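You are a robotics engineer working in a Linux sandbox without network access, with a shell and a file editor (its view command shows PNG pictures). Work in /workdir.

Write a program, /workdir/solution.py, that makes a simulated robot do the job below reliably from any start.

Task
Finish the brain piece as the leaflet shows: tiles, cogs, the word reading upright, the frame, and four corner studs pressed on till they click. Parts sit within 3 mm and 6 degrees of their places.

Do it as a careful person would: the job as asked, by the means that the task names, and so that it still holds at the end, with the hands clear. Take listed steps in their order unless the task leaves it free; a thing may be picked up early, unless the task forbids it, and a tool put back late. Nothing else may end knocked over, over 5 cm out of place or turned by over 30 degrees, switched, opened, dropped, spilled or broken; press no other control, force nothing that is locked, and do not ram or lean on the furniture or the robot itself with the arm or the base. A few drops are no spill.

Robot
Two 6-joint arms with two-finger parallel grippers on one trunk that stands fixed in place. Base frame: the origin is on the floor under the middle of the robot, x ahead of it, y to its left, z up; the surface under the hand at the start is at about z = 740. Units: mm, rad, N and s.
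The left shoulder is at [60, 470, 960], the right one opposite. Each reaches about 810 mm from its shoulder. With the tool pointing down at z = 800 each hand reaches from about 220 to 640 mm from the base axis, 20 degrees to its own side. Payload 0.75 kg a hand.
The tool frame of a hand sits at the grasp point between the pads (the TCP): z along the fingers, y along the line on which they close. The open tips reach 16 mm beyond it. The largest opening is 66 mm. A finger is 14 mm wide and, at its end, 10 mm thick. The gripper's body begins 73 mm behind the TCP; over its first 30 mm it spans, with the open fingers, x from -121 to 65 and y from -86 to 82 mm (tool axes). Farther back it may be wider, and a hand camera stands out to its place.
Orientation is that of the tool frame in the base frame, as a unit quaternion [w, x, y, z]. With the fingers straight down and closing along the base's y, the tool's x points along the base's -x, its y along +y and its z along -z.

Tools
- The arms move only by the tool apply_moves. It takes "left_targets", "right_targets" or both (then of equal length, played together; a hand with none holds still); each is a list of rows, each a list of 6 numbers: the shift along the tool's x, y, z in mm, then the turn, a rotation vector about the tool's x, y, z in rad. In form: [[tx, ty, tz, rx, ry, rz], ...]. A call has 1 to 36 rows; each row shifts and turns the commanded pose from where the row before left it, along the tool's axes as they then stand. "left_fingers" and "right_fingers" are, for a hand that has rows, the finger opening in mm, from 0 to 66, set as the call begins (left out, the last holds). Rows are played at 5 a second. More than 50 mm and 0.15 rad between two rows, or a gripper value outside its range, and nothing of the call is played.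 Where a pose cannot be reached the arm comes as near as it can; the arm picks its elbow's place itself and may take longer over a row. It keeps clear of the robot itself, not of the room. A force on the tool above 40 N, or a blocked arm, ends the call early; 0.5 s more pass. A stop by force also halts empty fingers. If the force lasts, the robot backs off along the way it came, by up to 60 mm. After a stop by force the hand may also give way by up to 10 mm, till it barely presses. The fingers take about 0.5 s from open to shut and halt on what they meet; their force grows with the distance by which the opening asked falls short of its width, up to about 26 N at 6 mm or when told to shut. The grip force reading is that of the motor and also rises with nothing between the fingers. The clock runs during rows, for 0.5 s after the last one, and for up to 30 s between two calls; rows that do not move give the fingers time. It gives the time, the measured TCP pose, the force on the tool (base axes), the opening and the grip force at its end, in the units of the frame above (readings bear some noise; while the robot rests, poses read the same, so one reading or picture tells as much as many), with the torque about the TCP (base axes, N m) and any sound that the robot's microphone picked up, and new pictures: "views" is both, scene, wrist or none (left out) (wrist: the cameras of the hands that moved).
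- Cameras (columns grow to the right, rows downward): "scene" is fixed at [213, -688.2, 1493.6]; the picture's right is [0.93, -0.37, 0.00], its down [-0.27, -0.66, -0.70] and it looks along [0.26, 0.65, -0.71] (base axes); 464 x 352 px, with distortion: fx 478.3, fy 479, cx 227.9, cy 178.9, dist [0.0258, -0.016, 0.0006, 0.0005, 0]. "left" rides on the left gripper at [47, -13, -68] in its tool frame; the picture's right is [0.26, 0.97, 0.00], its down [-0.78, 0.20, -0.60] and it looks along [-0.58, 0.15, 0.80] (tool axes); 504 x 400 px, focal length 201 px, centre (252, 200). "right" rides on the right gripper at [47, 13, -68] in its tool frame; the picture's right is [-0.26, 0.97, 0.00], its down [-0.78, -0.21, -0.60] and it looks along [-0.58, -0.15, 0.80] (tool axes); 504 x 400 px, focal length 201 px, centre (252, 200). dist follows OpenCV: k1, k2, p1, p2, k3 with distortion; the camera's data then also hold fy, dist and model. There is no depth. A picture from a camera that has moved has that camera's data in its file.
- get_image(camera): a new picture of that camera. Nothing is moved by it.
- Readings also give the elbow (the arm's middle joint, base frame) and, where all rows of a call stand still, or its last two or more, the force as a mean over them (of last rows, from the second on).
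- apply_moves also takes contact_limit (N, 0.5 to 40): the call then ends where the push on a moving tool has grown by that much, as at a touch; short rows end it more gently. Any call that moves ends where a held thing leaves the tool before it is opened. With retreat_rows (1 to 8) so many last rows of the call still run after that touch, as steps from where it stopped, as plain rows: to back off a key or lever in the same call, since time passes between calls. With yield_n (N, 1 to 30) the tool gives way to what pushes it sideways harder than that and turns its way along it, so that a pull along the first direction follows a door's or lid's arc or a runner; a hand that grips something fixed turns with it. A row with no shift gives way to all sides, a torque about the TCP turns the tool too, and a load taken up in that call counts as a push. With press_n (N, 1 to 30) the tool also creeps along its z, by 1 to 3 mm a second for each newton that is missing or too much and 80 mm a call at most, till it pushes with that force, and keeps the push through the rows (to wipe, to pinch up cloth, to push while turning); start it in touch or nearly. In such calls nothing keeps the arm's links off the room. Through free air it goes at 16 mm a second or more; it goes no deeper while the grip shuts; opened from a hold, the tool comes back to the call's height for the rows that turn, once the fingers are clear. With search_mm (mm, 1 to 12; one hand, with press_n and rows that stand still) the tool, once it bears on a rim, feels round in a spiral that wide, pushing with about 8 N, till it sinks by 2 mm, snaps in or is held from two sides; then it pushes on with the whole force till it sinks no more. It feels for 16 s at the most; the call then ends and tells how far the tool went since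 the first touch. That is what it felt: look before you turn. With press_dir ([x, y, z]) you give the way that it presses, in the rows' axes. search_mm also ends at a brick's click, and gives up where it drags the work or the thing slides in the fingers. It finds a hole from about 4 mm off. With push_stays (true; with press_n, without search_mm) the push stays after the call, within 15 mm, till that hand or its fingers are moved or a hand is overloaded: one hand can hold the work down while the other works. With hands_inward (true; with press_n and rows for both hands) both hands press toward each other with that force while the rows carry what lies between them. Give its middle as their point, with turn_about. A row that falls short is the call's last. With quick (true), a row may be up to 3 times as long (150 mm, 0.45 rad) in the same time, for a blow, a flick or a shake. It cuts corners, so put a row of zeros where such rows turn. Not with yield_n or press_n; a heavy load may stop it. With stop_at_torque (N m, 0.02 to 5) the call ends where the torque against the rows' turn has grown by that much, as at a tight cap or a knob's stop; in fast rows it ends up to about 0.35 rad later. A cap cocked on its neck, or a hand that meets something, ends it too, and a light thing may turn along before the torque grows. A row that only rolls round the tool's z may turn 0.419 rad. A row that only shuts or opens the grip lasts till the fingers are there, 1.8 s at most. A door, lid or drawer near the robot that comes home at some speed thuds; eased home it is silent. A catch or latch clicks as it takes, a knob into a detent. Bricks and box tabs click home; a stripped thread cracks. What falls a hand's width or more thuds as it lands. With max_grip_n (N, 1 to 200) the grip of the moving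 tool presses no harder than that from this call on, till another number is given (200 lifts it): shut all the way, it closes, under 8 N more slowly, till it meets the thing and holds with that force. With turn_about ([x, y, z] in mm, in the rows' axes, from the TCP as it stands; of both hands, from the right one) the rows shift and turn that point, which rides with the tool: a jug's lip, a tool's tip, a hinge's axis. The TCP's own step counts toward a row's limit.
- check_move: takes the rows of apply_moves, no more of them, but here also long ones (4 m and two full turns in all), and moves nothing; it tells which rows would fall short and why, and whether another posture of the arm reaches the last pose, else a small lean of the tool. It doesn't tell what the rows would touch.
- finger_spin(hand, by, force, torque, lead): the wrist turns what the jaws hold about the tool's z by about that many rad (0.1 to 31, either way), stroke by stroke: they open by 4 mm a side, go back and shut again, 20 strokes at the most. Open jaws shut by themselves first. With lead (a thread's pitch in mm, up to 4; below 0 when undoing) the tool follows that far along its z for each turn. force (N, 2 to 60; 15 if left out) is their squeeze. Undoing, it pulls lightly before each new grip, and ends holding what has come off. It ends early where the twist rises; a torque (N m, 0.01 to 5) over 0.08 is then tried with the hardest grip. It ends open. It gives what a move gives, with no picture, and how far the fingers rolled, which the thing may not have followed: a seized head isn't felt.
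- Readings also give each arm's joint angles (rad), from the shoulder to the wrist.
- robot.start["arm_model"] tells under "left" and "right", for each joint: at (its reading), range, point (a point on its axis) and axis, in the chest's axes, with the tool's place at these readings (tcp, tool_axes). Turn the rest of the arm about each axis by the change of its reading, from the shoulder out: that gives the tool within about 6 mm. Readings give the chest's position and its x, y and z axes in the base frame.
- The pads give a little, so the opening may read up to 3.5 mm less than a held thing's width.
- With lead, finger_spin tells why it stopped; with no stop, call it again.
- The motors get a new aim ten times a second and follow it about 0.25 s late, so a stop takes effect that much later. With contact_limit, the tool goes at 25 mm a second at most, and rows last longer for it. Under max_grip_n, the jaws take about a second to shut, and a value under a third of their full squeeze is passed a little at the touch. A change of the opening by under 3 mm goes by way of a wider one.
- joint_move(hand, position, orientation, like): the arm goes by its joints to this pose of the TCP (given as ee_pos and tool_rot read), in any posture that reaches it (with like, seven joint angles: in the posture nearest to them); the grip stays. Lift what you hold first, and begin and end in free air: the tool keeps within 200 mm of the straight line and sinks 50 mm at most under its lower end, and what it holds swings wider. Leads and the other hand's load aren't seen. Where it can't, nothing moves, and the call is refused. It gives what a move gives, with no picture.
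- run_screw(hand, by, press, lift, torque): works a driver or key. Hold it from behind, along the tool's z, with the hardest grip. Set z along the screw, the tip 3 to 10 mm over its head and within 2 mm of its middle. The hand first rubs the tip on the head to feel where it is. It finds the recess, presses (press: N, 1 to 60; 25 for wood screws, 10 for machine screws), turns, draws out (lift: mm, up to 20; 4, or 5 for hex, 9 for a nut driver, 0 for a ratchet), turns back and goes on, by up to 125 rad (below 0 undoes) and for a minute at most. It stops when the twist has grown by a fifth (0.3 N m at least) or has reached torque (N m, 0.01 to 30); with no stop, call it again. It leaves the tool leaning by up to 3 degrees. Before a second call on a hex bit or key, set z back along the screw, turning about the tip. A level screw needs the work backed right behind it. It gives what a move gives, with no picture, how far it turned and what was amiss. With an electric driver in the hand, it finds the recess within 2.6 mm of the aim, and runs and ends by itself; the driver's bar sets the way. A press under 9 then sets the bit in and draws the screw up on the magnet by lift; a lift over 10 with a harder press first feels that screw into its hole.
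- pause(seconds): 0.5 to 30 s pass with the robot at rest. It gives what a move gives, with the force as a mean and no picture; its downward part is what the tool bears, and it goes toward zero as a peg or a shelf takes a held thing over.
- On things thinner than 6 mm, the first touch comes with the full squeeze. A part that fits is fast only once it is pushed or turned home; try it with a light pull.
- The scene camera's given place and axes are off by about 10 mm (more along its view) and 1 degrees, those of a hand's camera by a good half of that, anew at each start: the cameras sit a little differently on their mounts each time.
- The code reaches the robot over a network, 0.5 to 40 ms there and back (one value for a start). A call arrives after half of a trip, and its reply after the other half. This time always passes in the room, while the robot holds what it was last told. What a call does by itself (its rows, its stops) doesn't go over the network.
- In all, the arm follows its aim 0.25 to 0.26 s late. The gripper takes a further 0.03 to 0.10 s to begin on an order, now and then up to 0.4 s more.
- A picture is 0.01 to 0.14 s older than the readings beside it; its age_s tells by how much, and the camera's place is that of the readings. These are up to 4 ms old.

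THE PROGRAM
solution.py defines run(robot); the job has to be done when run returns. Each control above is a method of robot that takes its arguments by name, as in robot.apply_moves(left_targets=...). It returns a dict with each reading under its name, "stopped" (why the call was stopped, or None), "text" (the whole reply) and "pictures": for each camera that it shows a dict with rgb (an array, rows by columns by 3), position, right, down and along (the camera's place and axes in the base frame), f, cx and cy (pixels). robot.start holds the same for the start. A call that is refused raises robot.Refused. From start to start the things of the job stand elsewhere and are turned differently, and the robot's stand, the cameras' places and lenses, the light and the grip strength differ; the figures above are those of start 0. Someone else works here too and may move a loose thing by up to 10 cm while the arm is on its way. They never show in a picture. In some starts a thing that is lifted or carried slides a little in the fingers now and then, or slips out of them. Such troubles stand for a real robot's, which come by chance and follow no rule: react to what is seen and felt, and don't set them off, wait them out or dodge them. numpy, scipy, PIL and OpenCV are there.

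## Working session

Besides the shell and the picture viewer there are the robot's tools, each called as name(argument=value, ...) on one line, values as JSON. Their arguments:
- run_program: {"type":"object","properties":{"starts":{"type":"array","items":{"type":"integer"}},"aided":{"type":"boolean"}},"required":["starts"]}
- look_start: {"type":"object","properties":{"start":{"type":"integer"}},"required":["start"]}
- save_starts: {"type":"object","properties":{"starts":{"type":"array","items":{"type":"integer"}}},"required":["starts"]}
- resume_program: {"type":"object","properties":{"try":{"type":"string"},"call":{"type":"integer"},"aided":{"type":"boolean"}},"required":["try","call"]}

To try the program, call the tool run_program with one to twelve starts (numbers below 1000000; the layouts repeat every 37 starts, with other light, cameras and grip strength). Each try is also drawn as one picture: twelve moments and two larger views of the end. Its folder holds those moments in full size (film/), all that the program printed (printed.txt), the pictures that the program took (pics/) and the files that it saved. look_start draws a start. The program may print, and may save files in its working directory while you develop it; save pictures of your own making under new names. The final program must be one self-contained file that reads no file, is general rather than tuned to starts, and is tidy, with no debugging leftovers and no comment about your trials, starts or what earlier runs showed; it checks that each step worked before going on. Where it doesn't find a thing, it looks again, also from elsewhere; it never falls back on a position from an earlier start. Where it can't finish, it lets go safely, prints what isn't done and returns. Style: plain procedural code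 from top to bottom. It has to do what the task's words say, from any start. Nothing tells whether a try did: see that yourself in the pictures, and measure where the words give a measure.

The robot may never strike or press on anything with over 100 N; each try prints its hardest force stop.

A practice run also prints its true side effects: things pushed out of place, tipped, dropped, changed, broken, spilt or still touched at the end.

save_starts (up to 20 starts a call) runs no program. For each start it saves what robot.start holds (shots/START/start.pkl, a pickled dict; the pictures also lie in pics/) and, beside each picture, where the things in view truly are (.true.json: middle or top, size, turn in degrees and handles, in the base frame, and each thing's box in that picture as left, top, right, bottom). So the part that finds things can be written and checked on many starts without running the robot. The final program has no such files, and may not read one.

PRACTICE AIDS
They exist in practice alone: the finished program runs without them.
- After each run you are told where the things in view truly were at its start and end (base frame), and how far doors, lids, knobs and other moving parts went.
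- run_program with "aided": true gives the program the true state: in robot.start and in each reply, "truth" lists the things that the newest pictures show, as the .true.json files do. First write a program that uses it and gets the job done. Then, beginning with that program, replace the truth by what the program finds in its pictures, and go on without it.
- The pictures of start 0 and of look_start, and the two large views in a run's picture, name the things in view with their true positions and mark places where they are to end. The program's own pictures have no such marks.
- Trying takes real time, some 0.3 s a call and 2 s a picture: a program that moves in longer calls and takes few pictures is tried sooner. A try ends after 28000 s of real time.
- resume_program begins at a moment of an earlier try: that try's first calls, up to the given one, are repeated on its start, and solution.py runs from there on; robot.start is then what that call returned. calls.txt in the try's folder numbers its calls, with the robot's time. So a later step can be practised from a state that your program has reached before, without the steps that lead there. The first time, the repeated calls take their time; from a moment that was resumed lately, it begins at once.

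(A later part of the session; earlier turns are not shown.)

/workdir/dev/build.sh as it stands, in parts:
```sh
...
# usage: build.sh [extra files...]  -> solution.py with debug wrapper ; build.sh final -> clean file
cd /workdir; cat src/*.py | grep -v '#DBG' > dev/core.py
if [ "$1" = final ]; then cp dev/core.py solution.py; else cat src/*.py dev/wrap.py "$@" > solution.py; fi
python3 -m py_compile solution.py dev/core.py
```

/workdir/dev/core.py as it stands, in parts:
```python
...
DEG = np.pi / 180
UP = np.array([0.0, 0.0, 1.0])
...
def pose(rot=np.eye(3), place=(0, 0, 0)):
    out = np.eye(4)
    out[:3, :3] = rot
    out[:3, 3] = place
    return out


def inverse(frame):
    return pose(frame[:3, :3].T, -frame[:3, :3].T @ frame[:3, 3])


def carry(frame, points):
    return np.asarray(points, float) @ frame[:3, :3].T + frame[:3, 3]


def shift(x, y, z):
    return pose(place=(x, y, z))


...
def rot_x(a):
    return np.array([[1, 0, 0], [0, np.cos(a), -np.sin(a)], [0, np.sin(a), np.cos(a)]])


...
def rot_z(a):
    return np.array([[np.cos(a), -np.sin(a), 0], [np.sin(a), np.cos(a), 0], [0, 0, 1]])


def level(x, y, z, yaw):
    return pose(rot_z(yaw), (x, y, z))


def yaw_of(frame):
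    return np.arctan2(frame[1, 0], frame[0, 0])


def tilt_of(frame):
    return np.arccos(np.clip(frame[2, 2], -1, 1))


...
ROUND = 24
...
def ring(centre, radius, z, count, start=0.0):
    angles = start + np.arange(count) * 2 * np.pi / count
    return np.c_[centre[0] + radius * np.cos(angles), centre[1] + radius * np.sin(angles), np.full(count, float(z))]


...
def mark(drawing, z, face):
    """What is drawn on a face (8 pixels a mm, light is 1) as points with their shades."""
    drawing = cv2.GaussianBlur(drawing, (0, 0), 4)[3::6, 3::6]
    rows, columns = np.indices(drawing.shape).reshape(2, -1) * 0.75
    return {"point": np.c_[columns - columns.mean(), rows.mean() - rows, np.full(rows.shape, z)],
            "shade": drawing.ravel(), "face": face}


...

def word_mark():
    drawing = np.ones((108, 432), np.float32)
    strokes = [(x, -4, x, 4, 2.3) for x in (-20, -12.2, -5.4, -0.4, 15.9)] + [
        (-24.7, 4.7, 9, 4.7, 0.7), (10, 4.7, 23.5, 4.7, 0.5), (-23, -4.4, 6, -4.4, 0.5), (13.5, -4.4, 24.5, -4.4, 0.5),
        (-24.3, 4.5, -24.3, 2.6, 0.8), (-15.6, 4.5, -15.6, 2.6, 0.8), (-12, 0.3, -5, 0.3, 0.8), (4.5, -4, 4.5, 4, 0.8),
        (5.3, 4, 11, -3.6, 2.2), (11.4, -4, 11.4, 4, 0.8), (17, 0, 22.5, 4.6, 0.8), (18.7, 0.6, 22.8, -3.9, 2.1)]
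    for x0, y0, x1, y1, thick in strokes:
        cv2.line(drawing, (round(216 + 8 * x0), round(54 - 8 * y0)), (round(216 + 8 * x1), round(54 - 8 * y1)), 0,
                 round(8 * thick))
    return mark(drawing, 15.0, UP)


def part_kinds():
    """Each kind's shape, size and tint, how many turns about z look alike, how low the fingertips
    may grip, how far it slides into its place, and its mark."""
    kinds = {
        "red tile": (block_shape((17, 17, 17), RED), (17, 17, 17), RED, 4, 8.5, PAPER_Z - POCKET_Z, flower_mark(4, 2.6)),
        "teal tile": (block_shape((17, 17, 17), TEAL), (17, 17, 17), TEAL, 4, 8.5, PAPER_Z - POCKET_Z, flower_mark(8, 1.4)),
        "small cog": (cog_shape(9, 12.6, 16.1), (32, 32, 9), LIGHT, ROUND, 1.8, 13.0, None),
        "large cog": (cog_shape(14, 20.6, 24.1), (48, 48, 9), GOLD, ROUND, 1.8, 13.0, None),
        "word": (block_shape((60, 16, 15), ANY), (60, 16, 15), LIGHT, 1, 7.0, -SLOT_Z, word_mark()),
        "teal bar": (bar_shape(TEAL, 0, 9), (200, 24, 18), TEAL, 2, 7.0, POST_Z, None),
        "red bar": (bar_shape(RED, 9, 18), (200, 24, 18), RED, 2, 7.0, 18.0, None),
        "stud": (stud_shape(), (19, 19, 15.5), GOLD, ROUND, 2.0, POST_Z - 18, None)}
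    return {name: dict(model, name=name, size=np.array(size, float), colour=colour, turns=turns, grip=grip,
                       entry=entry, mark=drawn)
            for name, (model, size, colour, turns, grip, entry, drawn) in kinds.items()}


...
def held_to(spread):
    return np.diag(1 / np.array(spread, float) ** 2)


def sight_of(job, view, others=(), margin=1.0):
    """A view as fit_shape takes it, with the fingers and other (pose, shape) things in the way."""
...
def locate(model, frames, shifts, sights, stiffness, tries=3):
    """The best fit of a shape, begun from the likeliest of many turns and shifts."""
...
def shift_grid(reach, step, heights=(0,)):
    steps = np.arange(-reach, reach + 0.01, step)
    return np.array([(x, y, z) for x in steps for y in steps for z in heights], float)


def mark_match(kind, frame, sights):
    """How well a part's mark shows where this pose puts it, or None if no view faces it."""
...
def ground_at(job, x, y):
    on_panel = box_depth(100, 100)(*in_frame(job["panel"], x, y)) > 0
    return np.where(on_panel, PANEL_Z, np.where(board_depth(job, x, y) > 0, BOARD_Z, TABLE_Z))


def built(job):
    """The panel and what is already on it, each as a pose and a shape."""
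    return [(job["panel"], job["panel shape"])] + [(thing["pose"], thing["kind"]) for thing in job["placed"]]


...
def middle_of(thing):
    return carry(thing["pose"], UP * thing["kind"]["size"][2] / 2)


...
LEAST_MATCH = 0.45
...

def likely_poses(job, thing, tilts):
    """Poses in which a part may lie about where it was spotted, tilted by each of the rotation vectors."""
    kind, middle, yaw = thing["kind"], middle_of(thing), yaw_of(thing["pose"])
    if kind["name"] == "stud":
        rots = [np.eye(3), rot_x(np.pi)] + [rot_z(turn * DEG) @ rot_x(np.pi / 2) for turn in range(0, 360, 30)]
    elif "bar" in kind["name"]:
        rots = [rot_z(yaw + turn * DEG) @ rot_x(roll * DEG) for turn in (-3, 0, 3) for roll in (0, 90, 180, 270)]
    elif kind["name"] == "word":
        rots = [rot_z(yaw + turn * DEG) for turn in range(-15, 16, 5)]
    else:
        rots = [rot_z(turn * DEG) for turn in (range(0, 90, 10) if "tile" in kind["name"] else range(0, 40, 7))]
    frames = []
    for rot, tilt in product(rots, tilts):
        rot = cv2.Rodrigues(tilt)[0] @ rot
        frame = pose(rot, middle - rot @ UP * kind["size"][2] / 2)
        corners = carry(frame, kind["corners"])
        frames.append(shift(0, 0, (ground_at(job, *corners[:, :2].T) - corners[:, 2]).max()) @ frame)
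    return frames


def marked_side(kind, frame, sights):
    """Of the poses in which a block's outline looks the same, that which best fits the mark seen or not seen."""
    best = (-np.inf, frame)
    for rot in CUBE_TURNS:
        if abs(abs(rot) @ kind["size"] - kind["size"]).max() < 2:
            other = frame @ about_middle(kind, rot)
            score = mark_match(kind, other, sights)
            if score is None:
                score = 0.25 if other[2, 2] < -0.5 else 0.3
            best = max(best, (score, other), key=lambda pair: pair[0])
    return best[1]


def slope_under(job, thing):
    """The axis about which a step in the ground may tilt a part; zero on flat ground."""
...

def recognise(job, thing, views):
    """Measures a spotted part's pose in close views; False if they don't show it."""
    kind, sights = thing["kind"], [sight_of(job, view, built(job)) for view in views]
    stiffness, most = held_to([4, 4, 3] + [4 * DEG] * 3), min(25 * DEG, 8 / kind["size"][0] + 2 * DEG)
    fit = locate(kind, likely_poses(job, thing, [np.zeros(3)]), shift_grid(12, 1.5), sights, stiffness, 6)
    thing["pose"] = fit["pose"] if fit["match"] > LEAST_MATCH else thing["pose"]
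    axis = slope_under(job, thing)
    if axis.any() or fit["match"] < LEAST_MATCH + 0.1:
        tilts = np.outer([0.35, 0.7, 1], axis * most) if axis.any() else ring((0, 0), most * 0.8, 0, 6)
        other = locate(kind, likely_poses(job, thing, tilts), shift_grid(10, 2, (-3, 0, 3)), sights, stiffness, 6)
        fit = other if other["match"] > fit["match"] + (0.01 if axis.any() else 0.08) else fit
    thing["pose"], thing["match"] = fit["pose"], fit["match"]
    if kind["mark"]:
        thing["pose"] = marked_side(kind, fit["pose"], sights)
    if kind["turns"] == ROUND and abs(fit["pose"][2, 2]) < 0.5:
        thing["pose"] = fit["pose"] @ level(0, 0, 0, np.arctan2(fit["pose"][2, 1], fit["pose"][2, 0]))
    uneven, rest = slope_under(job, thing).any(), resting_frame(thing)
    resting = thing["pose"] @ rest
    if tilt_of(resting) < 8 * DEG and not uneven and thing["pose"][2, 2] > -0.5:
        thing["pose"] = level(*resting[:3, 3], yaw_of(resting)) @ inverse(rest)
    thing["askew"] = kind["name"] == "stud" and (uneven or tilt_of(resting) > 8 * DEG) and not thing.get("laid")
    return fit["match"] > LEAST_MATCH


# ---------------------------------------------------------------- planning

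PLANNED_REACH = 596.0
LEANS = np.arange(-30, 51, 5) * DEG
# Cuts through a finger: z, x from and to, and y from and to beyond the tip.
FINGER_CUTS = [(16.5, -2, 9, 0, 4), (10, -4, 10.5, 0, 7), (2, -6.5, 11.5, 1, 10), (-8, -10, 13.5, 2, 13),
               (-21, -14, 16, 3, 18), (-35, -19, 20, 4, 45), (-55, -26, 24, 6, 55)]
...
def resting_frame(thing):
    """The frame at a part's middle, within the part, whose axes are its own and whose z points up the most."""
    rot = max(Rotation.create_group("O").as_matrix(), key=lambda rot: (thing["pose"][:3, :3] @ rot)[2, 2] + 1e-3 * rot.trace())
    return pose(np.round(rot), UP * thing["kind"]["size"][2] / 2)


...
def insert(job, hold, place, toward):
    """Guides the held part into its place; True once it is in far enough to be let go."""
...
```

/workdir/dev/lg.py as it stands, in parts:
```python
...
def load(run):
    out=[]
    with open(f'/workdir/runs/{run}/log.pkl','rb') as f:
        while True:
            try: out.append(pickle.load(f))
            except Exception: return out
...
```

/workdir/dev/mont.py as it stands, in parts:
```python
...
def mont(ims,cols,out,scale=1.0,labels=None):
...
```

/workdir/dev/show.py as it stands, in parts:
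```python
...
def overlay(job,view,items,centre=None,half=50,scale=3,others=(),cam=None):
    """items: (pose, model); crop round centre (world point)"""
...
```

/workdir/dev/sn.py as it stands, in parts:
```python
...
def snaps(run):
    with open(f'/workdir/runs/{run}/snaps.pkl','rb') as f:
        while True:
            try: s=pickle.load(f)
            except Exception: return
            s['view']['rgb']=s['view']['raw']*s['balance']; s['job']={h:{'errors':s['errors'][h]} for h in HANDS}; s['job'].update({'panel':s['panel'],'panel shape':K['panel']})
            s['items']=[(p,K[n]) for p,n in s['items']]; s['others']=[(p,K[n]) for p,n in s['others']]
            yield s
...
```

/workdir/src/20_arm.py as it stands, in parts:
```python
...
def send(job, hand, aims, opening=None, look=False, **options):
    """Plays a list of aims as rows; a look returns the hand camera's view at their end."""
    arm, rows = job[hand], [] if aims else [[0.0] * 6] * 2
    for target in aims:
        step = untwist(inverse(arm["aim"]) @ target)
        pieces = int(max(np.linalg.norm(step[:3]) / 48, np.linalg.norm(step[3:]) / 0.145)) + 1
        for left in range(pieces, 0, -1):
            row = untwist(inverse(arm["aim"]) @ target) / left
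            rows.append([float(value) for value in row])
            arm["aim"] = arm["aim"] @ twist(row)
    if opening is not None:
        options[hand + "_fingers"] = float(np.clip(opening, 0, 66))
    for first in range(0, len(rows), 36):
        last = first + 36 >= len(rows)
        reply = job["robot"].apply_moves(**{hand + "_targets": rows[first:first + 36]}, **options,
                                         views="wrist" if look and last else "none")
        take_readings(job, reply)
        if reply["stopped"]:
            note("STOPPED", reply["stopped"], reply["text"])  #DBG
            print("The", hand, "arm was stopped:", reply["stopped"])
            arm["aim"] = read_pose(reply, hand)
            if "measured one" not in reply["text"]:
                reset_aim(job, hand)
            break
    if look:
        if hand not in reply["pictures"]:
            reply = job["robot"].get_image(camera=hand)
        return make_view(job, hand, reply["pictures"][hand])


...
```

```bash
cd /workdir; sed -i 's/note("STOPPED", reply\["stopped"\], reply\["text"\])/note("STOPPED", reply["stopped"])/' src/20_arm.py; python3 dev/sn.py 015_start1 622 830 inspect,hover 45 2.8 5
```

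```text
24
```

View /workdir/dev/a.png

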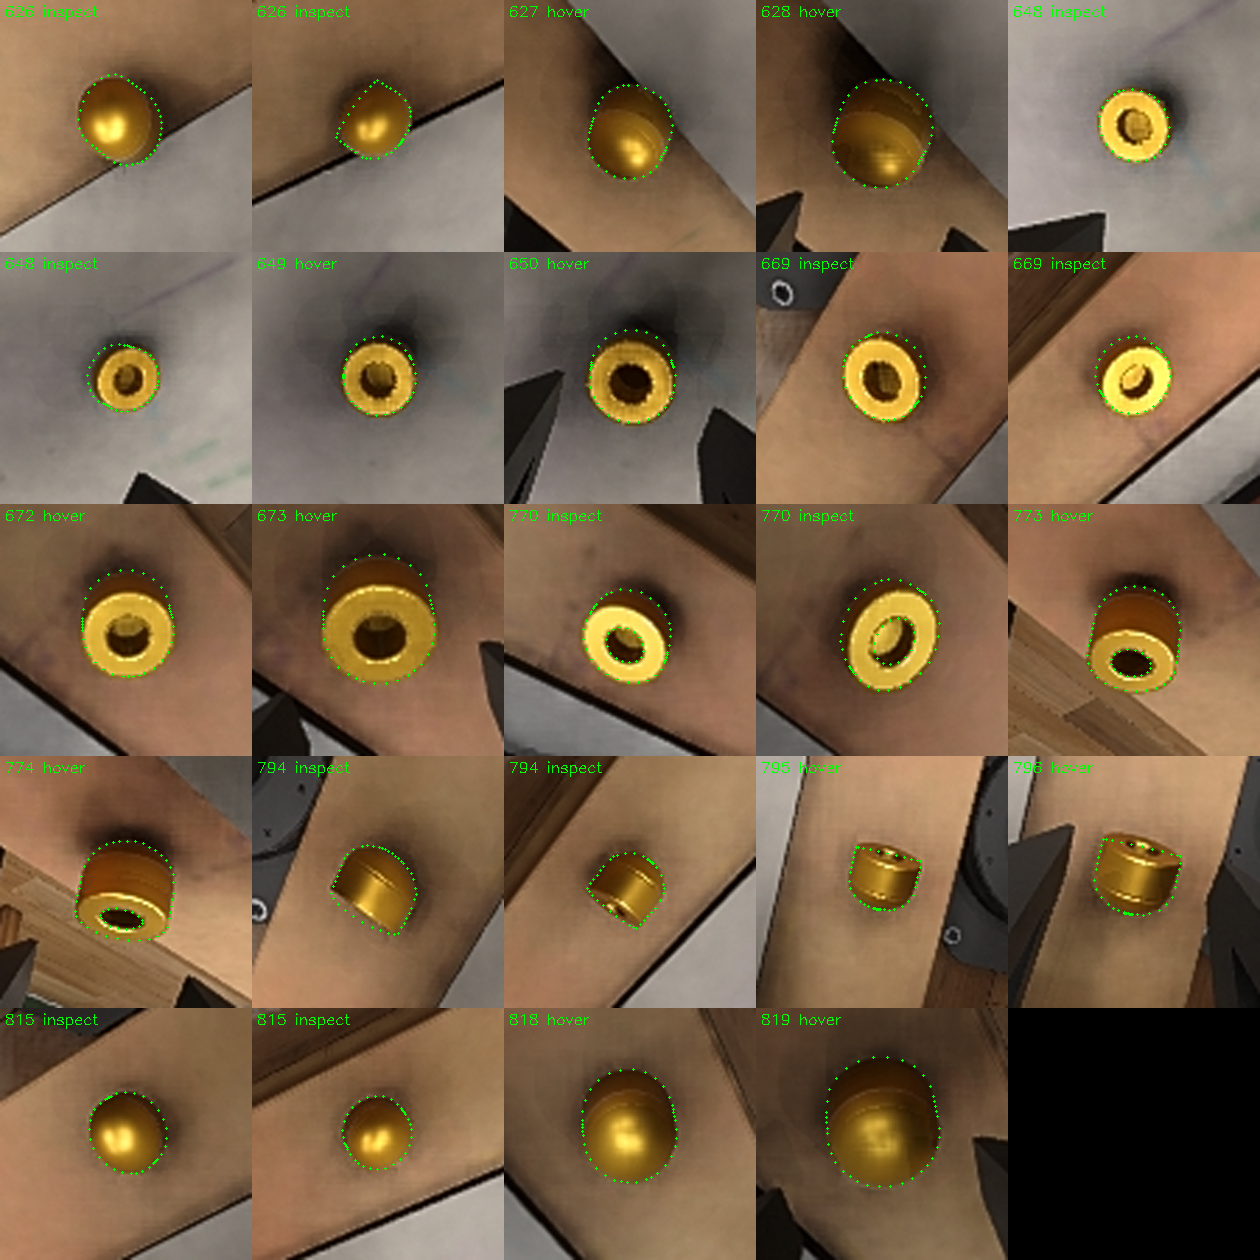

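```bash
cd /workdir; awk -F'|' '$1>=626 && $1<=648' runs/015_start1/notes.txt | cut -c1-170; python3 dev/sn.py 015_start1 626 650 held,hover 70 2.2 4; python3 - <<'EOF'
import pickle
T=pickle.load(open('/workdir/dev/truth0.pkl','rb'))
print([t for t in T[1] if 'stud' in t['name']][0])
EOF
```

```text
626|945|1183   inspect stud True 0.63 [323.27 234.   748.49] tilt 61 yaw -147 True
626|945|1183   plan left final False gap 5 rough False lean 11 30 reach 364 521 [372.79 185.77 766.56]
626|945|1184   travel left 0 [312.72 227.17 811.73]
627|953|1190   hover 0.79 n 38 [-0.18  0.24  1.18] [-0.17 -0.01  0.06]
628|955|1192   hover 0.80 n 38 [0.09 0.11 0.3 ] [-0.04 -0.02  0.19]
628|955|1192     lower 17.5 push -1.0 [-1.17  0.63] 0.22 [-0.65  1.97  1.92 -0.01 -0.41 -0.  ] tilt 0.4
629|956|1193     lower 12.3 push -1.0 [1.28 2.93] 0.62 [ 0.36  1.93 -0.37 -0.06 -0.42 -0.04] tilt 0.2
630|956|1193     lower 9.3 push 0.2 [-0.51 -0.41] 0.25 [ 0.16  2.3   1.18  0.08 -0.4   0.06] tilt 0.6
631|957|1194     lower 5.5 push -1.9 [-1.28 -0.81] 0.12 [ 0.1   1.55  1.4  -0.07 -0.39 -0.04] tilt 1.1
632|958|1195     lower 4.0 push 0.2 [-1.31 -0.76] -0.10 [ 0.49  2.24  0.57 -0.1  -0.45 -0.09] tilt 1.1
633|959|1195     lower 2.2 push -0.5 [-0.64 -0.23] -0.09 [ 0.21  2.02  0.37 -0.1  -0.39 -0.04] tilt 1.1
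634|960|1196     lower 0.4 push 0.1 [-0.23 -0.36] -0.09 [ 0.4   2.24  0.27  0.08 -0.33  0.07] tilt 1.1
636|961|1199   closed w 17.2 of 19.0 [ 0.46 -0.24  0.66] 29.7
637|963|1202   held 0.58 n 18 w 17.2 [-0.27 -0.08  0.17] [-0.16  0.37 -0.18]
637|963|1202   travel left 0 [372.79 185.77 786.56]
638|970|1210   held 0.64 n 19 w 17.2 [-0.22  0.26  0.1 ] [0.29 0.17 0.51]
638|970|1210     lower 19.2 push 1.0 [ 0.06 -1.16] -0.05 [-0.13  2.62  1.24  0.02 -0.39  0.04] tilt 0.4
639|971|1211     lower 14.3 push 1.3 [ 0.58 -0.85] -0.05 [ 0.19  2.79  0.66  0.01 -0.41  0.02] tilt 0.5
640|971|1211     lower 8.7 push -1.1 [ 0.38 -0.61] -0.07 [-0.4   1.88 -0.3  -0.12 -0.37  0.07] tilt 0.4
641|972|1212     lower 6.3 push 1.1 [-1.9  -0.84] -0.04 [-0.27  2.73  2.39  0.06 -0.4  -0.04] tilt 0.5
642|973|1213     lower 4.5 push 0.6 [-1.35 -0.12] 0.04 [-0.51  2.62  0.78  0.07 -0.29 -0.02] tilt 0.3
643|974|1215     lower 4.1 push 3.4 [-1.2   0.01] -0.07 [-1.01  3.8   1.17  0.03 -0.36 -0.07] tilt 0.2
646|978|1221   travel left 0 [408.96 210.37 843.09]
648|983|1229   inspect stud True 0.76 [380.13 183.38 759.5 ] tilt 18 yaw 7 False
648|983|1230   plan left final False gap 5 rough False lean 8 10 reach 412 548 [305.13  18.58 758.3 ]
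648|983|1231   travel left 0 [379.89 186.76 820.5 ]
6
{'name': 'corner stud', 'centre': [323.0, 230.0, 751.0], 'size': [19.0, 19.0, 16.0], 'yaw': -121.0, 'tilt': 23, 'foot_top_z': [739.0, 763.0], 'box': [86, 105, 95, 114]}
```

View /workdir/dev/a.png

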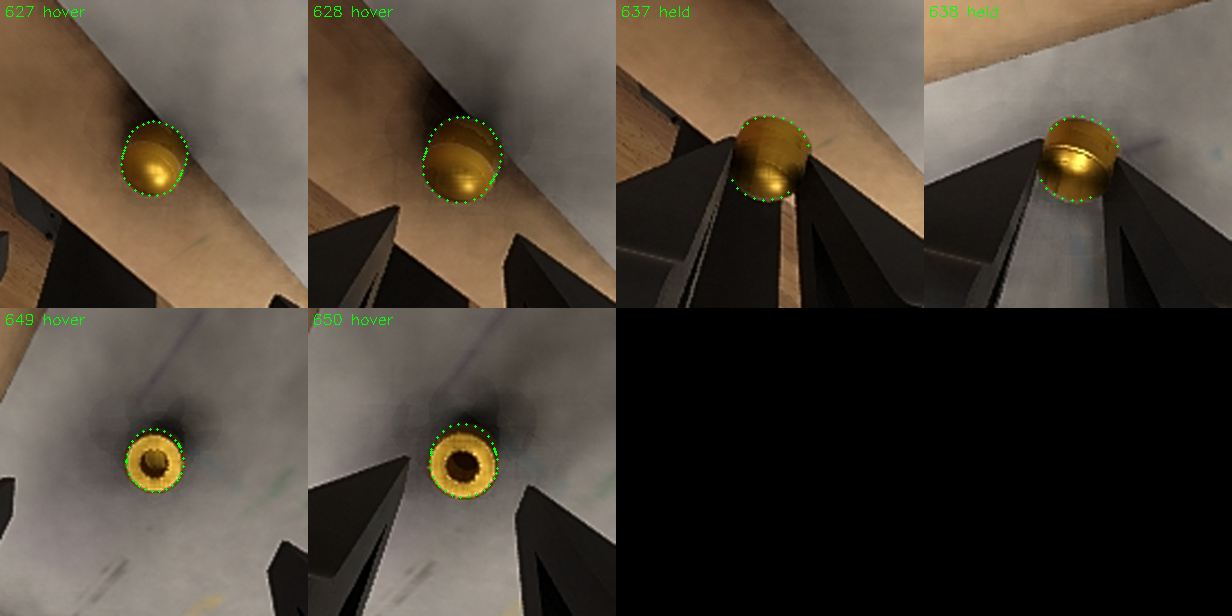

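```bash
cd /workdir; cat > dev/r2.py <<'EOF'
"""r2.py names runs... : redo recognise on saved inspections"""
import sys,pickle,glob,re,time; sys.path.insert(0,'/workdir/dev'); from sn import *
T=pickle.load(open('/workdir/dev/truth0.pkl','rb'))
NAME={'red flower tile':'red tile','teal flower tile':'teal tile','small cog':'small cog','large cog':'large cog','word block':'word','teal frame bar':'teal bar','red frame bar':'red bar','corner stud':'stud'}
def load_job(run,n):
    job=pickle.load(open(f'/workdir/runs/{run}/job{n}.pkl','rb')); job['kinds']=KINDS; job['panel shape']=K['panel']
    for t in job['placed']+job['loose']: t['kind']=KINDS[t['kind']['name']]
    job.setdefault('setbacks',0); job.setdefault('chance',np.random.default_rng(0)); job.setdefault('missed',[])
    return job
KINDS=part_kinds()
def steps(run):
    return [(int(l.split('|')[0]),int(l.split()[2])) for l in open(f'/workdir/runs/{run}/notes.txt') if ' STEP ' in l]
def cases(run,names):
    S=int(run.split('start')[1]); st=steps(run); sn=[s for s in snaps(run) if s['tag']=='inspect']; seen=set()
    for a,b in zip(sn[::2],sn[1::2]):
        f,kind=a['items'][0]
        if names!='all' and not any(n in kind['name'] for n in names.split(',')): continue
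        n=[k for c,k in st if c<a['call']][-1]; job=load_job(run,n); job['panel']=a['panel']
        mid=carry(f,UP*kind['size'][2]/2); p=[x for x in T[S%37] if 'panel' in x['name']][0]
        off=load_job(run,st[0][1])['panel'][:2,3]-p['centre'][:2]
        near=[(i,t) for i,t in enumerate(T[S%37]) if NAME.get(t['name'])==kind['name'] and np.linalg.norm(t['centre'][:2]+off-mid[:2])<8 and i not in seen]
        truth=near[0][1] if near else None
        if near: seen.add(near[0][0])
        rng=np.random.default_rng(a['call']); xy=mid[:2]+rng.uniform(-4,4,2)
        thing={'kind':KINDS[kind['name']],'pose':level(*xy,float(ground_at(job,*xy)),yaw_of(f)+0.03)}
        yield a['call'],job,thing,[a['view'],b['view']],truth,f
if __name__=='__main__':
    ims=[];lab=[]
    for run in sys.argv[2:]:
        for call,job,thing,views,truth,old in cases(run,sys.argv[1]):
            t=time.time(); ok=recognise(job,thing,views); m=middle_of(thing)
            print(run,call,thing['kind']['name'],ok,'%.2f'%thing['match'],'z %.1f tilt %.0f (was %.0f)'%(m[2],tilt_of(thing['pose'])/DEG,tilt_of(old)/DEG),'askew' if thing.get('askew') else '','| true',(truth['centre'][2],truth.get('tilt',0)) if truth else '?','%.1fs'%(time.time()-t))
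            for v in views: ims.append(overlay(job,v,[(thing['pose'],thing['kind'])],m,32,2.5)); lab.append('%s %d'%(run[-3:],call))
    mont(ims[:64],8,'/workdir/dev/a.png',1,lab)
EOF
ls runs/*/snaps.pkl; python3 dev/r2.py stud 015_start1 015_start2 015_start5 015_start12
```

```text
runs/007_start12/snaps.pkl
runs/011_start12/snaps.pkl
runs/011_start5/snaps.pkl
runs/015_start1/snaps.pkl
runs/015_start12/snaps.pkl
runs/015_start2/snaps.pkl
runs/015_start5/snaps.pkl
015_start1 493 stud True 0.80 z 747.7 tilt 0 (was 0)  | true (748.0, 0) 0.8s
015_start1 527 stud True 0.76 z 754.5 tilt 0 (was 0)  | true (754.0, 0) 0.8s
015_start1 566 stud True 0.74 z 754.5 tilt 10 (was 8) askew | true (754.0, 0) 0.8s
015_start1 589 stud True 0.77 z 754.3 tilt 10 (was 0) askew | true ? 0.7s
015_start1 626 stud True 0.78 z 751.0 tilt 24 (was 61) askew | true (751.0, 23) 2.2s
015_start1 648 stud True 0.71 z 753.0 tilt 168 (was 18) askew | true ? 0.8s
015_start1 669 stud True 0.71 z 753.5 tilt 0 (was 0)  | true ? 0.8s
015_start1 770 stud True 0.66 z 748.2 tilt 178 (was 179)  | true ? 0.8s
015_start1 794 stud True 0.74 z 750.3 tilt 90 (was 90)  | true ? 0.8s
015_start1 815 stud True 0.91 z 747.8 tilt 0 (was 0)  | true ? 0.8s
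015_start2 420 stud True 0.67 z 753.9 tilt 0 (was 0)  | true (754.0, 0) 0.7s
015_start2 456 stud True 0.68 z 752.6 tilt 0 (was 0)  | true (754.0, 0) 0.7s
015_start2 491 stud True 0.64 z 753.8 tilt 0 (was 0)  | true (754.0, 0) 0.7s
015_start2 525 stud True 0.74 z 753.9 tilt 9 (was 11) askew | true (754.0, 0) 0.8s
015_start2 548 stud True 0.72 z 753.4 tilt 10 (was 10) askew | true ? 0.8s
015_start5 479 stud True 0.74 z 753.9 tilt 0 (was 9)  | true (754.0, 0) 0.7s
015_start5 502 stud True 0.76 z 753.6 tilt 0 (was 9)  | true ? 0.7s
015_start5 537 stud True 0.79 z 755.0 tilt 0 (was 0)  | true (754.0, 0) 0.7s
015_start5 578 stud True 0.64 z 750.7 tilt 88 (was 87) askew | true (751.0, 27) 2.1s
015_start5 601 stud True 0.83 z 754.4 tilt 9 (was 9) askew | true ? 0.7s
015_start5 636 stud True 0.82 z 754.2 tilt 9 (was 9) askew | true (754.0, 0) 0.7s
015_start5 659 stud True 0.81 z 754.4 tilt 11 (was 10) askew | true ? 0.8s
015_start12 467 stud True 0.70 z 753.1 tilt 0 (was 0)  | true (754.0, 0) 0.7s
015_start12 502 stud True 0.79 z 747.9 tilt 0 (was 0)  | true (748.0, 0) 0.7s
015_start12 537 stud True 0.87 z 754.1 tilt 0 (was 0)  | true (754.0, 0) 0.7s
015_start12 571 stud True 0.86 z 754.9 tilt 6 (was 5) askew | true (754.0, 0) 2.2s
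015_start12 594 stud True 0.83 z 754.5 tilt 0 (was 0)  | true ? 0.7s
```

View /workdir/dev/a.png

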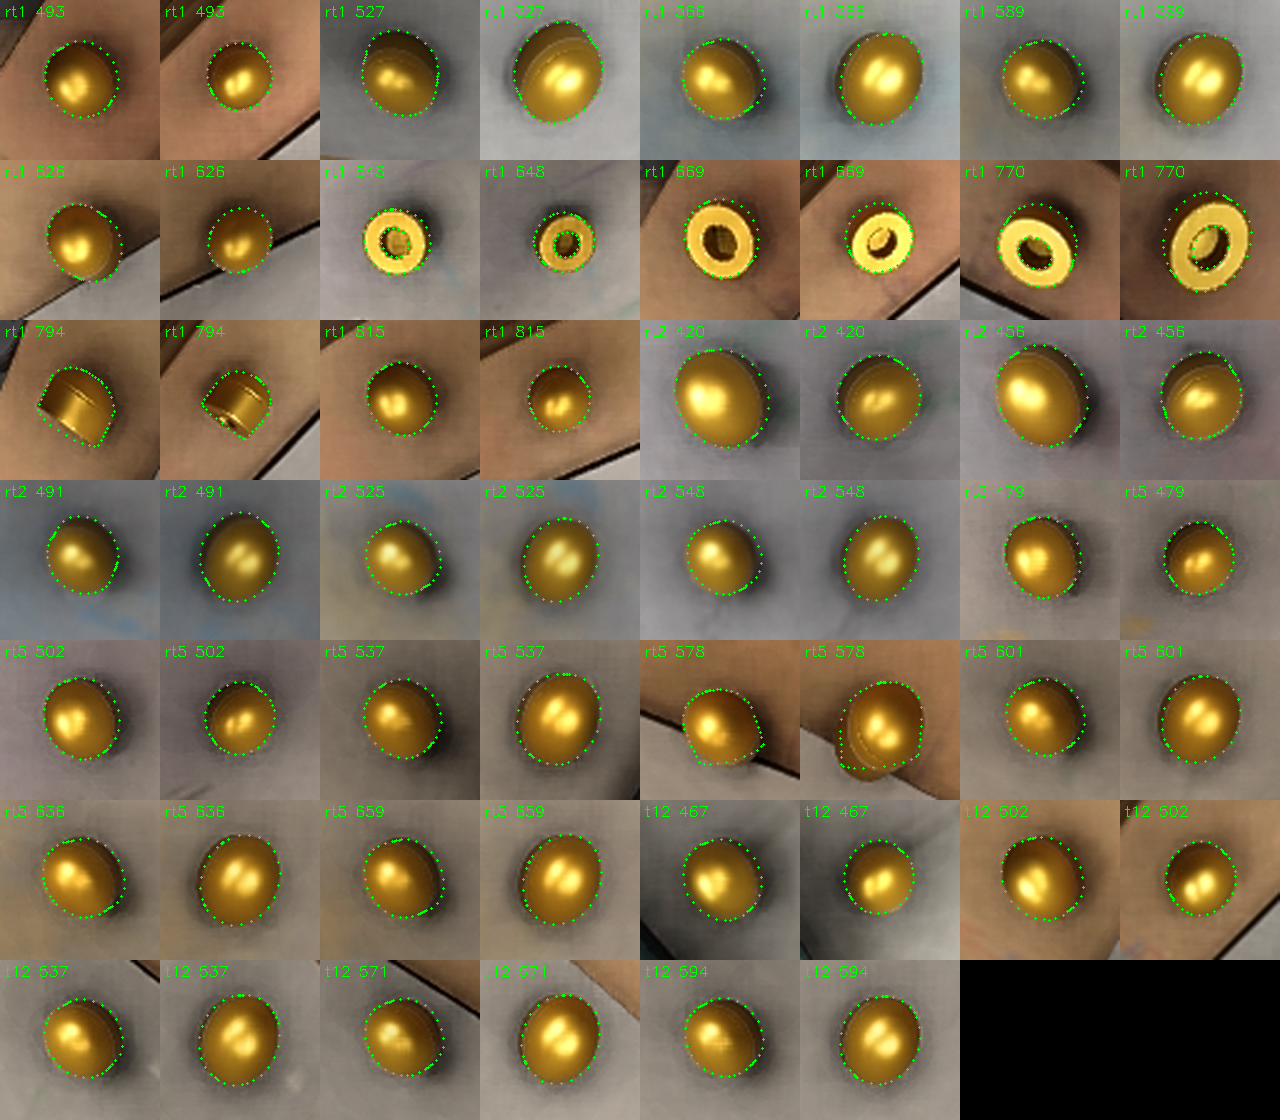

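```bash
cd /workdir; python3 - <<'EOF'
import re
p='src/65_recognise.py'; s=open(p).read()
a=s.index('def likely_poses'); b=s.index('def marked_side')
s=s[:a]+'''def ways_to_lie(thing):
    """Groups of like turns in which a spotted part may rest."""
    name, yaw = thing["kind"]["name"], yaw_of(thing["pose"])
    if name == "stud":
        return [[np.eye(3)], [rot_x(np.pi)], [rot_z(turn * DEG) @ rot_x(np.pi / 2) for turn in range(0, 360, 15)]]
    if "bar" in name:
        return [[rot_z(yaw + turn * DEG) @ rot_x(roll * DEG) for turn in (-3, 0, 3) for roll in (0, 90, 180, 270)]]
    if name == "word":
        return [[rot_z(yaw + turn * DEG) for turn in range(-15, 16, 5)]]
    return [[rot_z(turn * DEG) for turn in (range(0, 90, 10) if "tile" in name else range(0, 40, 7))]]


def gap_under(job, kind, frame):
    corners = carry(frame, kind["corners"])
    return (corners[:, 2] - ground_at(job, *corners[:, :2].T)).min()


def likely_poses(job, thing, rots, tilts):
    """Poses on the ground about where a part was spotted, in each turn and tilted by each rotation vector."""
    kind, middle = thing["kind"], middle_of(thing)
    rots = [cv2.Rodrigues(tilt)[0] @ rot for rot, tilt in product(rots, tilts)]
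    frames = [pose(rot, middle - rot @ UP * kind["size"][2] / 2) for rot in rots]
    return [shift(0, 0, -gap_under(job, kind, frame)) @ frame for frame in frames]


def credit(job, kind, fit, sights):
    """A fit's match; a stud's outline says little, so its hole, its footing and being upright count too."""
    if kind["name"] != "stud":
        return fit["match"]
    hole, gap = mark_match(kind, fit["pose"], sights), gap_under(job, kind, fit["pose"])
    return (fit["match"] + (0 if hole is None else 0.4 * (hole - 0.15)) - 0.04 * max(abs(gap) - 2, 0)
            - 0.08 * (fit["pose"][2, 2] < 0.7))


'''+s[b:]
a=s.index('def recognise')
s=s[:a]+'''def recognise(job, thing, views):
    """Measures a spotted part's pose in close views; False if they don't show it."""
    kind, sights, ways = thing["kind"], [sight_of(job, view, built(job)) for view in views], ways_to_lie(thing)
    stiffness = held_to([4, 4, 3] + [(1.5 if kind["name"] == "stud" else 4) * DEG] * 3)
    fits = [locate(kind, likely_poses(job, thing, rots, [np.zeros(3)]), shift_grid(12, 1.5), sights, stiffness, 6)
            for rots in ways]
    fit = flat = max(fits, key=lambda fit: credit(job, kind, fit, sights))
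    thing["pose"] = fit["pose"] if fit["match"] > LEAST_MATCH else thing["pose"]
    axis, most = slope_under(job, thing), min(35 * DEG, 10 / kind["size"][0] + 2 * DEG)
    if axis.any() or fit["match"] < LEAST_MATCH + 0.1:
        tilts = np.outer([0.3, 0.55, 0.7, 0.85, 1], axis * most) if axis.any() else ring((0, 0), most * 0.6, 0, 6)
        other = locate(kind, likely_poses(job, thing, ways[0], tilts), shift_grid(10, 1.5, (-3, 0, 3)), sights, stiffness, 6)
        fits.append(other)  #DBG
        if credit(job, kind, other, sights) > credit(job, kind, flat, sights) + (0.01 if axis.any() else 0.08):
            fit = other
    thing["why"] = [(round(f["match"], 2), round(credit(job, kind, f, sights), 2), round(gap_under(job, kind, f["pose"]), 1)) for f in fits]  #DBG
    thing["pose"], thing["match"] = fit["pose"], fit["match"]
    if kind["mark"] and kind["turns"] != ROUND:
        thing["pose"] = marked_side(kind, fit["pose"], sights)
    if kind["turns"] == ROUND and abs(fit["pose"][2, 2]) < 0.5:
        thing["pose"] = fit["pose"] @ level(0, 0, 0, np.arctan2(fit["pose"][2, 1], fit["pose"][2, 0]))
    uneven, rest = slope_under(job, thing).any(), resting_frame(thing)
    resting = thing["pose"] @ rest
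    if tilt_of(resting) < 8 * DEG and (not uneven or kind["name"] == "stud") and fit is flat:
        thing["pose"] = level(*resting[:3, 3], yaw_of(resting)) @ inverse(rest)
    thing["askew"] = kind["name"] == "stud" and fit is not flat and not thing.get("laid")
    return fit["match"] > LEAST_MATCH


'''
open(p,'w').write(s)
p='src/35_parts.py'; s=open(p).read()
s=s.replace('''def word_mark():''','''def hole_mark():
    drawing = np.ones((96, 96), np.float32)
    cv2.circle(drawing, (48, 48), 34, 0, -1)
    return mark(drawing, 0.0, -UP)


def word_mark():''')
s=s.replace('POST_Z - 18, None)}','POST_Z - 18, hole_mark())}')
open(p,'w').write(s)
EOF
sed -i "s/'%.1fs'%(time.time()-t))/'%.1fs'%(time.time()-t),[tuple(map(float,w)) for w in thing.get('why',[])])/" dev/r2.py
sed -i "s/^cd \/workdir; cat src\/\*.py | grep -v '#DBG' > dev\/core.py/cd \/workdir; cat src\/*.py | grep -v '#DBG' > dev\/final.py; (cat src\/*.py; echo 'note = snap = keep = checkpoint = lambda *a: None') > dev\/core.py/; s/cp dev\/core.py solution.py/cp dev\/final.py solution.py/" dev/build.sh; cat dev/build.sh; dev/build.sh; python3 dev/r2.py stud 015_start1 015_start2 015_start5 015_start12
```

```text
#!/bin/bash
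# usage: build.sh [extra files...]  -> solution.py with debug wrapper ; build.sh final -> clean file
cd /workdir; cat src/*.py | grep -v '#DBG' > dev/final.py; (cat src/*.py; echo 'note = snap = keep = checkpoint = lambda *a: None') > dev/core.py
if [ "$1" = final ]; then cp dev/final.py solution.py; else cat src/*.py dev/wrap.py "$@" > solution.py; fi
python3 -m py_compile solution.py dev/core.py
015_start1 493 stud True 0.79 z 747.6 tilt 0 (was 0)  | true (748.0, 0) 1.1s [(0.79, 0.79, -0.1), (0.57, 0.05, -5.7), (0.59, 0.5, -2.2)]
015_start1 527 stud True 0.76 z 754.4 tilt 0 (was 0)  | true (754.0, 0) 1.2s [(0.76, 0.76, 0.6), (0.48, -0.0, -4.3), (0.54, 0.36, -2.4)]
015_start1 566 stud True 0.69 z 754.3 tilt 0 (was 8)  | true (754.0, 0) 1.3s [(0.69, 0.69, 0.4), (0.47, -0.02, -4.9), (0.54, 0.46, -2.1)]
015_start1 589 stud True 0.68 z 754.2 tilt 0 (was 0)  | true ? 1.2s [(0.68, 0.68, 0.3), (0.45, -0.05, -5.1), (0.54, 0.31, -2.3)]
015_start1 626 stud True 0.79 z 751.2 tilt 31 (was 61) askew | true (751.0, 23) 1.9s [(0.59, 0.56, 2.7), (0.4, 0.03, -2.5), (0.63, 0.55, 0.8), (0.79, 0.79, -0.3)]
015_start1 648 stud True 0.63 z 752.3 tilt 180 (was 18)  | true ? 1.2s [(0.69, 0.62, 3.7), (0.63, 0.83, -1.0), (0.69, 0.61, 1.3)]
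015_start1 669 stud True 0.65 z 747.1 tilt 180 (was 0)  | true ? 1.4s [(0.69, 0.56, 5.2), (0.65, 0.87, -0.2), (0.56, 0.46, 2.6)]
015_start1 770 stud True 0.64 z 748.1 tilt 180 (was 179)  | true ? 1.3s [(0.66, 0.51, 5.9), (0.64, 0.87, 0.9), (0.56, 0.48, 2.2)]
015_start1 794 stud True 0.73 z 750.4 tilt 90 (was 90)  | true ? 1.2s [(0.51, 0.46, 3.0), (0.43, 0.1, -0.6), (0.73, 0.65, 1.0)]
015_start1 815 stud True 0.92 z 747.7 tilt 0 (was 0)  | true ? 1.3s [(0.92, 0.92, -0.1), (0.62, 0.08, -5.5), (0.68, 0.5, -4.4)]
015_start2 420 stud True 0.67 z 753.7 tilt 0 (was 0)  | true (754.0, 0) 1.3s [(0.67, 0.67, -0.1), (0.37, 0.04, -0.9), (0.58, 0.41, -2.3)]
015_start2 456 stud True 0.70 z 752.6 tilt 0 (was 0)  | true (754.0, 0) 1.2s [(0.7, 0.7, -1.2), (0.49, -0.03, -6.4), (0.55, 0.25, -4.1)]
015_start2 491 stud True 0.66 z 753.6 tilt 0 (was 0)  | true (754.0, 0) 1.2s [(0.66, 0.66, -0.3), (0.41, -0.09, -5.6), (0.51, 0.26, -2.4)]
015_start2 525 stud True 0.72 z 753.5 tilt 0 (was 11)  | true (754.0, 0) 1.3s [(0.72, 0.72, -0.3), (0.46, -0.05, -5.9), (0.48, 0.26, -1.5)]
015_start2 548 stud True 0.68 z 753.2 tilt 0 (was 10)  | true ? 1.3s [(0.68, 0.68, -0.8), (0.45, -0.07, -6.3), (0.56, 0.47, -2.3)]
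015_start5 479 stud True 0.78 z 753.8 tilt 0 (was 9)  | true (754.0, 0) 1.1s [(0.78, 0.78, -0.0), (0.54, 0.05, -5.5), (0.61, 0.53, -1.8)]
015_start5 502 stud True 0.72 z 753.4 tilt 0 (was 9)  | true ? 1.1s [(0.72, 0.72, -0.5), (0.51, 0.0, -6.1), (0.63, 0.54, -2.3)]
015_start5 537 stud True 0.75 z 754.6 tilt 0 (was 0)  | true (754.0, 0) 1.3s [(0.75, 0.75, 0.6), (0.51, 0.09, -4.7), (0.58, 0.5, -1.5)]
015_start5 578 stud True 0.78 z 751.8 tilt 31 (was 87) askew | true (751.0, 27) 1.8s [(0.52, 0.37, -5.7), (0.41, 0.07, -1.7), (0.64, 0.56, -0.2), (0.78, 0.78, 0.4)]
015_start5 601 stud True 0.79 z 753.9 tilt 0 (was 9)  | true ? 1.3s [(0.79, 0.79, 0.1), (0.53, 0.05, -5.5), (0.54, 0.43, -2.6)]
015_start5 636 stud True 0.79 z 754.0 tilt 0 (was 9)  | true (754.0, 0) 1.3s [(0.79, 0.79, 0.1), (0.54, 0.05, -5.4), (0.59, 0.5, -2.2)]
015_start5 659 stud True 0.76 z 754.2 tilt 0 (was 10)  | true ? 1.3s [(0.76, 0.76, 0.4), (0.49, 0.02, -5.3), (0.6, 0.49, -1.5)]
015_start12 467 stud True 0.68 z 752.8 tilt 0 (was 0)  | true (754.0, 0) 1.2s [(0.68, 0.68, -1.1), (0.43, -0.13, -6.1), (0.54, 0.42, -3.0)]
015_start12 502 stud True 0.80 z 747.8 tilt 0 (was 0)  | true (748.0, 0) 1.2s [(0.8, 0.8, 0.0), (0.53, -0.0, -5.4), (0.52, 0.4, -3.1)]
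015_start12 537 stud True 0.82 z 753.8 tilt 0 (was 0)  | true (754.0, 0) 1.3s [(0.82, 0.82, -0.2), (0.54, 0.05, -5.6), (0.64, 0.53, -2.7)]
015_start12 571 stud True 0.84 z 754.8 tilt 0 (was 5)  | true (754.0, 0) 1.8s [(0.84, 0.84, 0.7), (0.56, 0.1, -4.4), (0.57, 0.49, -1.4), (0.81, 0.81, -0.6)]
015_start12 594 stud True 0.85 z 754.4 tilt 0 (was 0)  | true ? 1.3s [(0.85, 0.85, 0.5), (0.57, 0.12, -5.0), (0.62, 0.54, -1.8)]
```

```bash
cd /workdir; cat runs/015_start2/pics/006_left.json; ls runs/015_start2/pics | grep png | head -22 | tr '\n' ' '; python3 dev/r2.py tile,cog,word,bar 015_start1 015_start2 015_start5 015_start12 | cut -c1-150 | grep -v 'tilt 0 (was 0)'
```

```text
{"position": [275.6, 311.0, 1025.9], "right": [-0.4178, 0.9082, 0.0272], "down": [0.7997, 0.3533, 0.4854], "along": [0.4312, 0.2245, -0.8738], "f": 201.3, "cx": 252.0, "cy": 200.0, "age_s": 0.04}000_left.png 000_right.png 000_scene.png 006_left.png 007_left.png 009_left.png 010_left.png 012_left.png 013_left.png 014_left.png 017_right.png 019_right.png 020_right.png 022_right.png 023_right.png 025_right.png 026_right.png 029_right.png 031_right.png 032_right.png 034_right.png 044_right.png 015_start1 22 red tile True 0.68 z 750.2 tilt 19 (was 17)  | true (751.0, 25) 2.6s [(0.5, 0.5, 1.5), (0.68, 0.68, -0.6)]
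015_start2 172 word True 0.49 z 742.6 tilt 90 (was 90)  | true ? 4.3s [(0.41, 0.41, 0.2), (0.49, 0.49, -5.4)]
015_start2 174 word True 0.58 z 750.5 tilt 90 (was 90)  | true ? 1.0s [(0.58, 0.58, 2.2)]
015_start2 176 word True 0.51 z 746.3 tilt 90 (was 90)  | true ? 4.0s [(0.51, 0.51, -2.5), (0.5, 0.5, 2.7)]
015_start2 178 word True 0.56 z 748.4 tilt 101 (was 101)  | true ? 1.0s [(0.56, 0.56, -0.6)]
015_start2 180 word True 0.48 z 751.5 tilt 90 (was 90)  | true ? 4.2s [(0.48, 0.48, 2.9), (0.51, 0.51, 2.9)]
015_start2 182 word True 0.54 z 751.1 tilt 94 (was 90)  | true ? 4.8s [(0.42, 0.42, 2.8), (0.54, 0.54, 2.7)]
015_start2 184 word True 0.57 z 747.4 tilt 90 (was 90)  | true ? 1.0s [(0.57, 0.57, -1.2)]
015_start2 186 word True 0.55 z 745.4 tilt 90 (was 90)  | true ? 1.0s [(0.55, 0.55, -3.3)]
015_start2 188 word True 0.57 z 750.0 tilt 90 (was 90)  | true ? 1.0s [(0.57, 0.57, 2.3)]
015_start2 190 word True 0.58 z 748.8 tilt 90 (was 90)  | true ? 1.0s [(0.58, 0.58, 0.1)]
015_start2 192 word True 0.57 z 747.5 tilt 90 (was 90)  | true ? 1.0s [(0.57, 0.57, -1.1)]
015_start2 194 word True 0.49 z 747.1 tilt 90 (was 90)  | true ? 4.7s [(0.49, 0.49, -1.0), (0.54, 0.54, -4.6)]
015_start2 196 word True 0.47 z 749.3 tilt 98 (was 90)  | true ? 4.0s [(0.47, 0.47, 0.7), (0.45, 0.45, -0.9)]
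015_start2 198 word True 0.52 z 751.7 tilt 90 (was 90)  | true ? 4.0s [(0.52, 0.52, 2.9), (0.55, 0.55, 2.8)]
015_start2 335 red bar True 0.85 z 754.1 tilt 5 (was 5)  | true (754.0, 6) 6.9s [(0.85, 0.85, 0.7), (0.85, 0.85, 0.7)]
015_start5 162 large cog True 0.90 z 750.0 tilt 1 (was 1)  | true (750.0, 0) 1.8s [(0.9, 0.9, -0.8), (0.9, 0.9, -0.8)]
015_start12 59 teal tile True 0.89 z 754.2 tilt 2 (was 2)  | true (754.0, 0) 2.9s [(0.89, 0.89, -0.7), (0.89, 0.89, -0.8)]
015_start12 309 teal bar True 0.86 z 751.3 tilt 8 (was 8)  | true (752.0, 9) 6.2s [(0.86, 0.86, -1.1), (0.86, 0.86, -1.1)]
```

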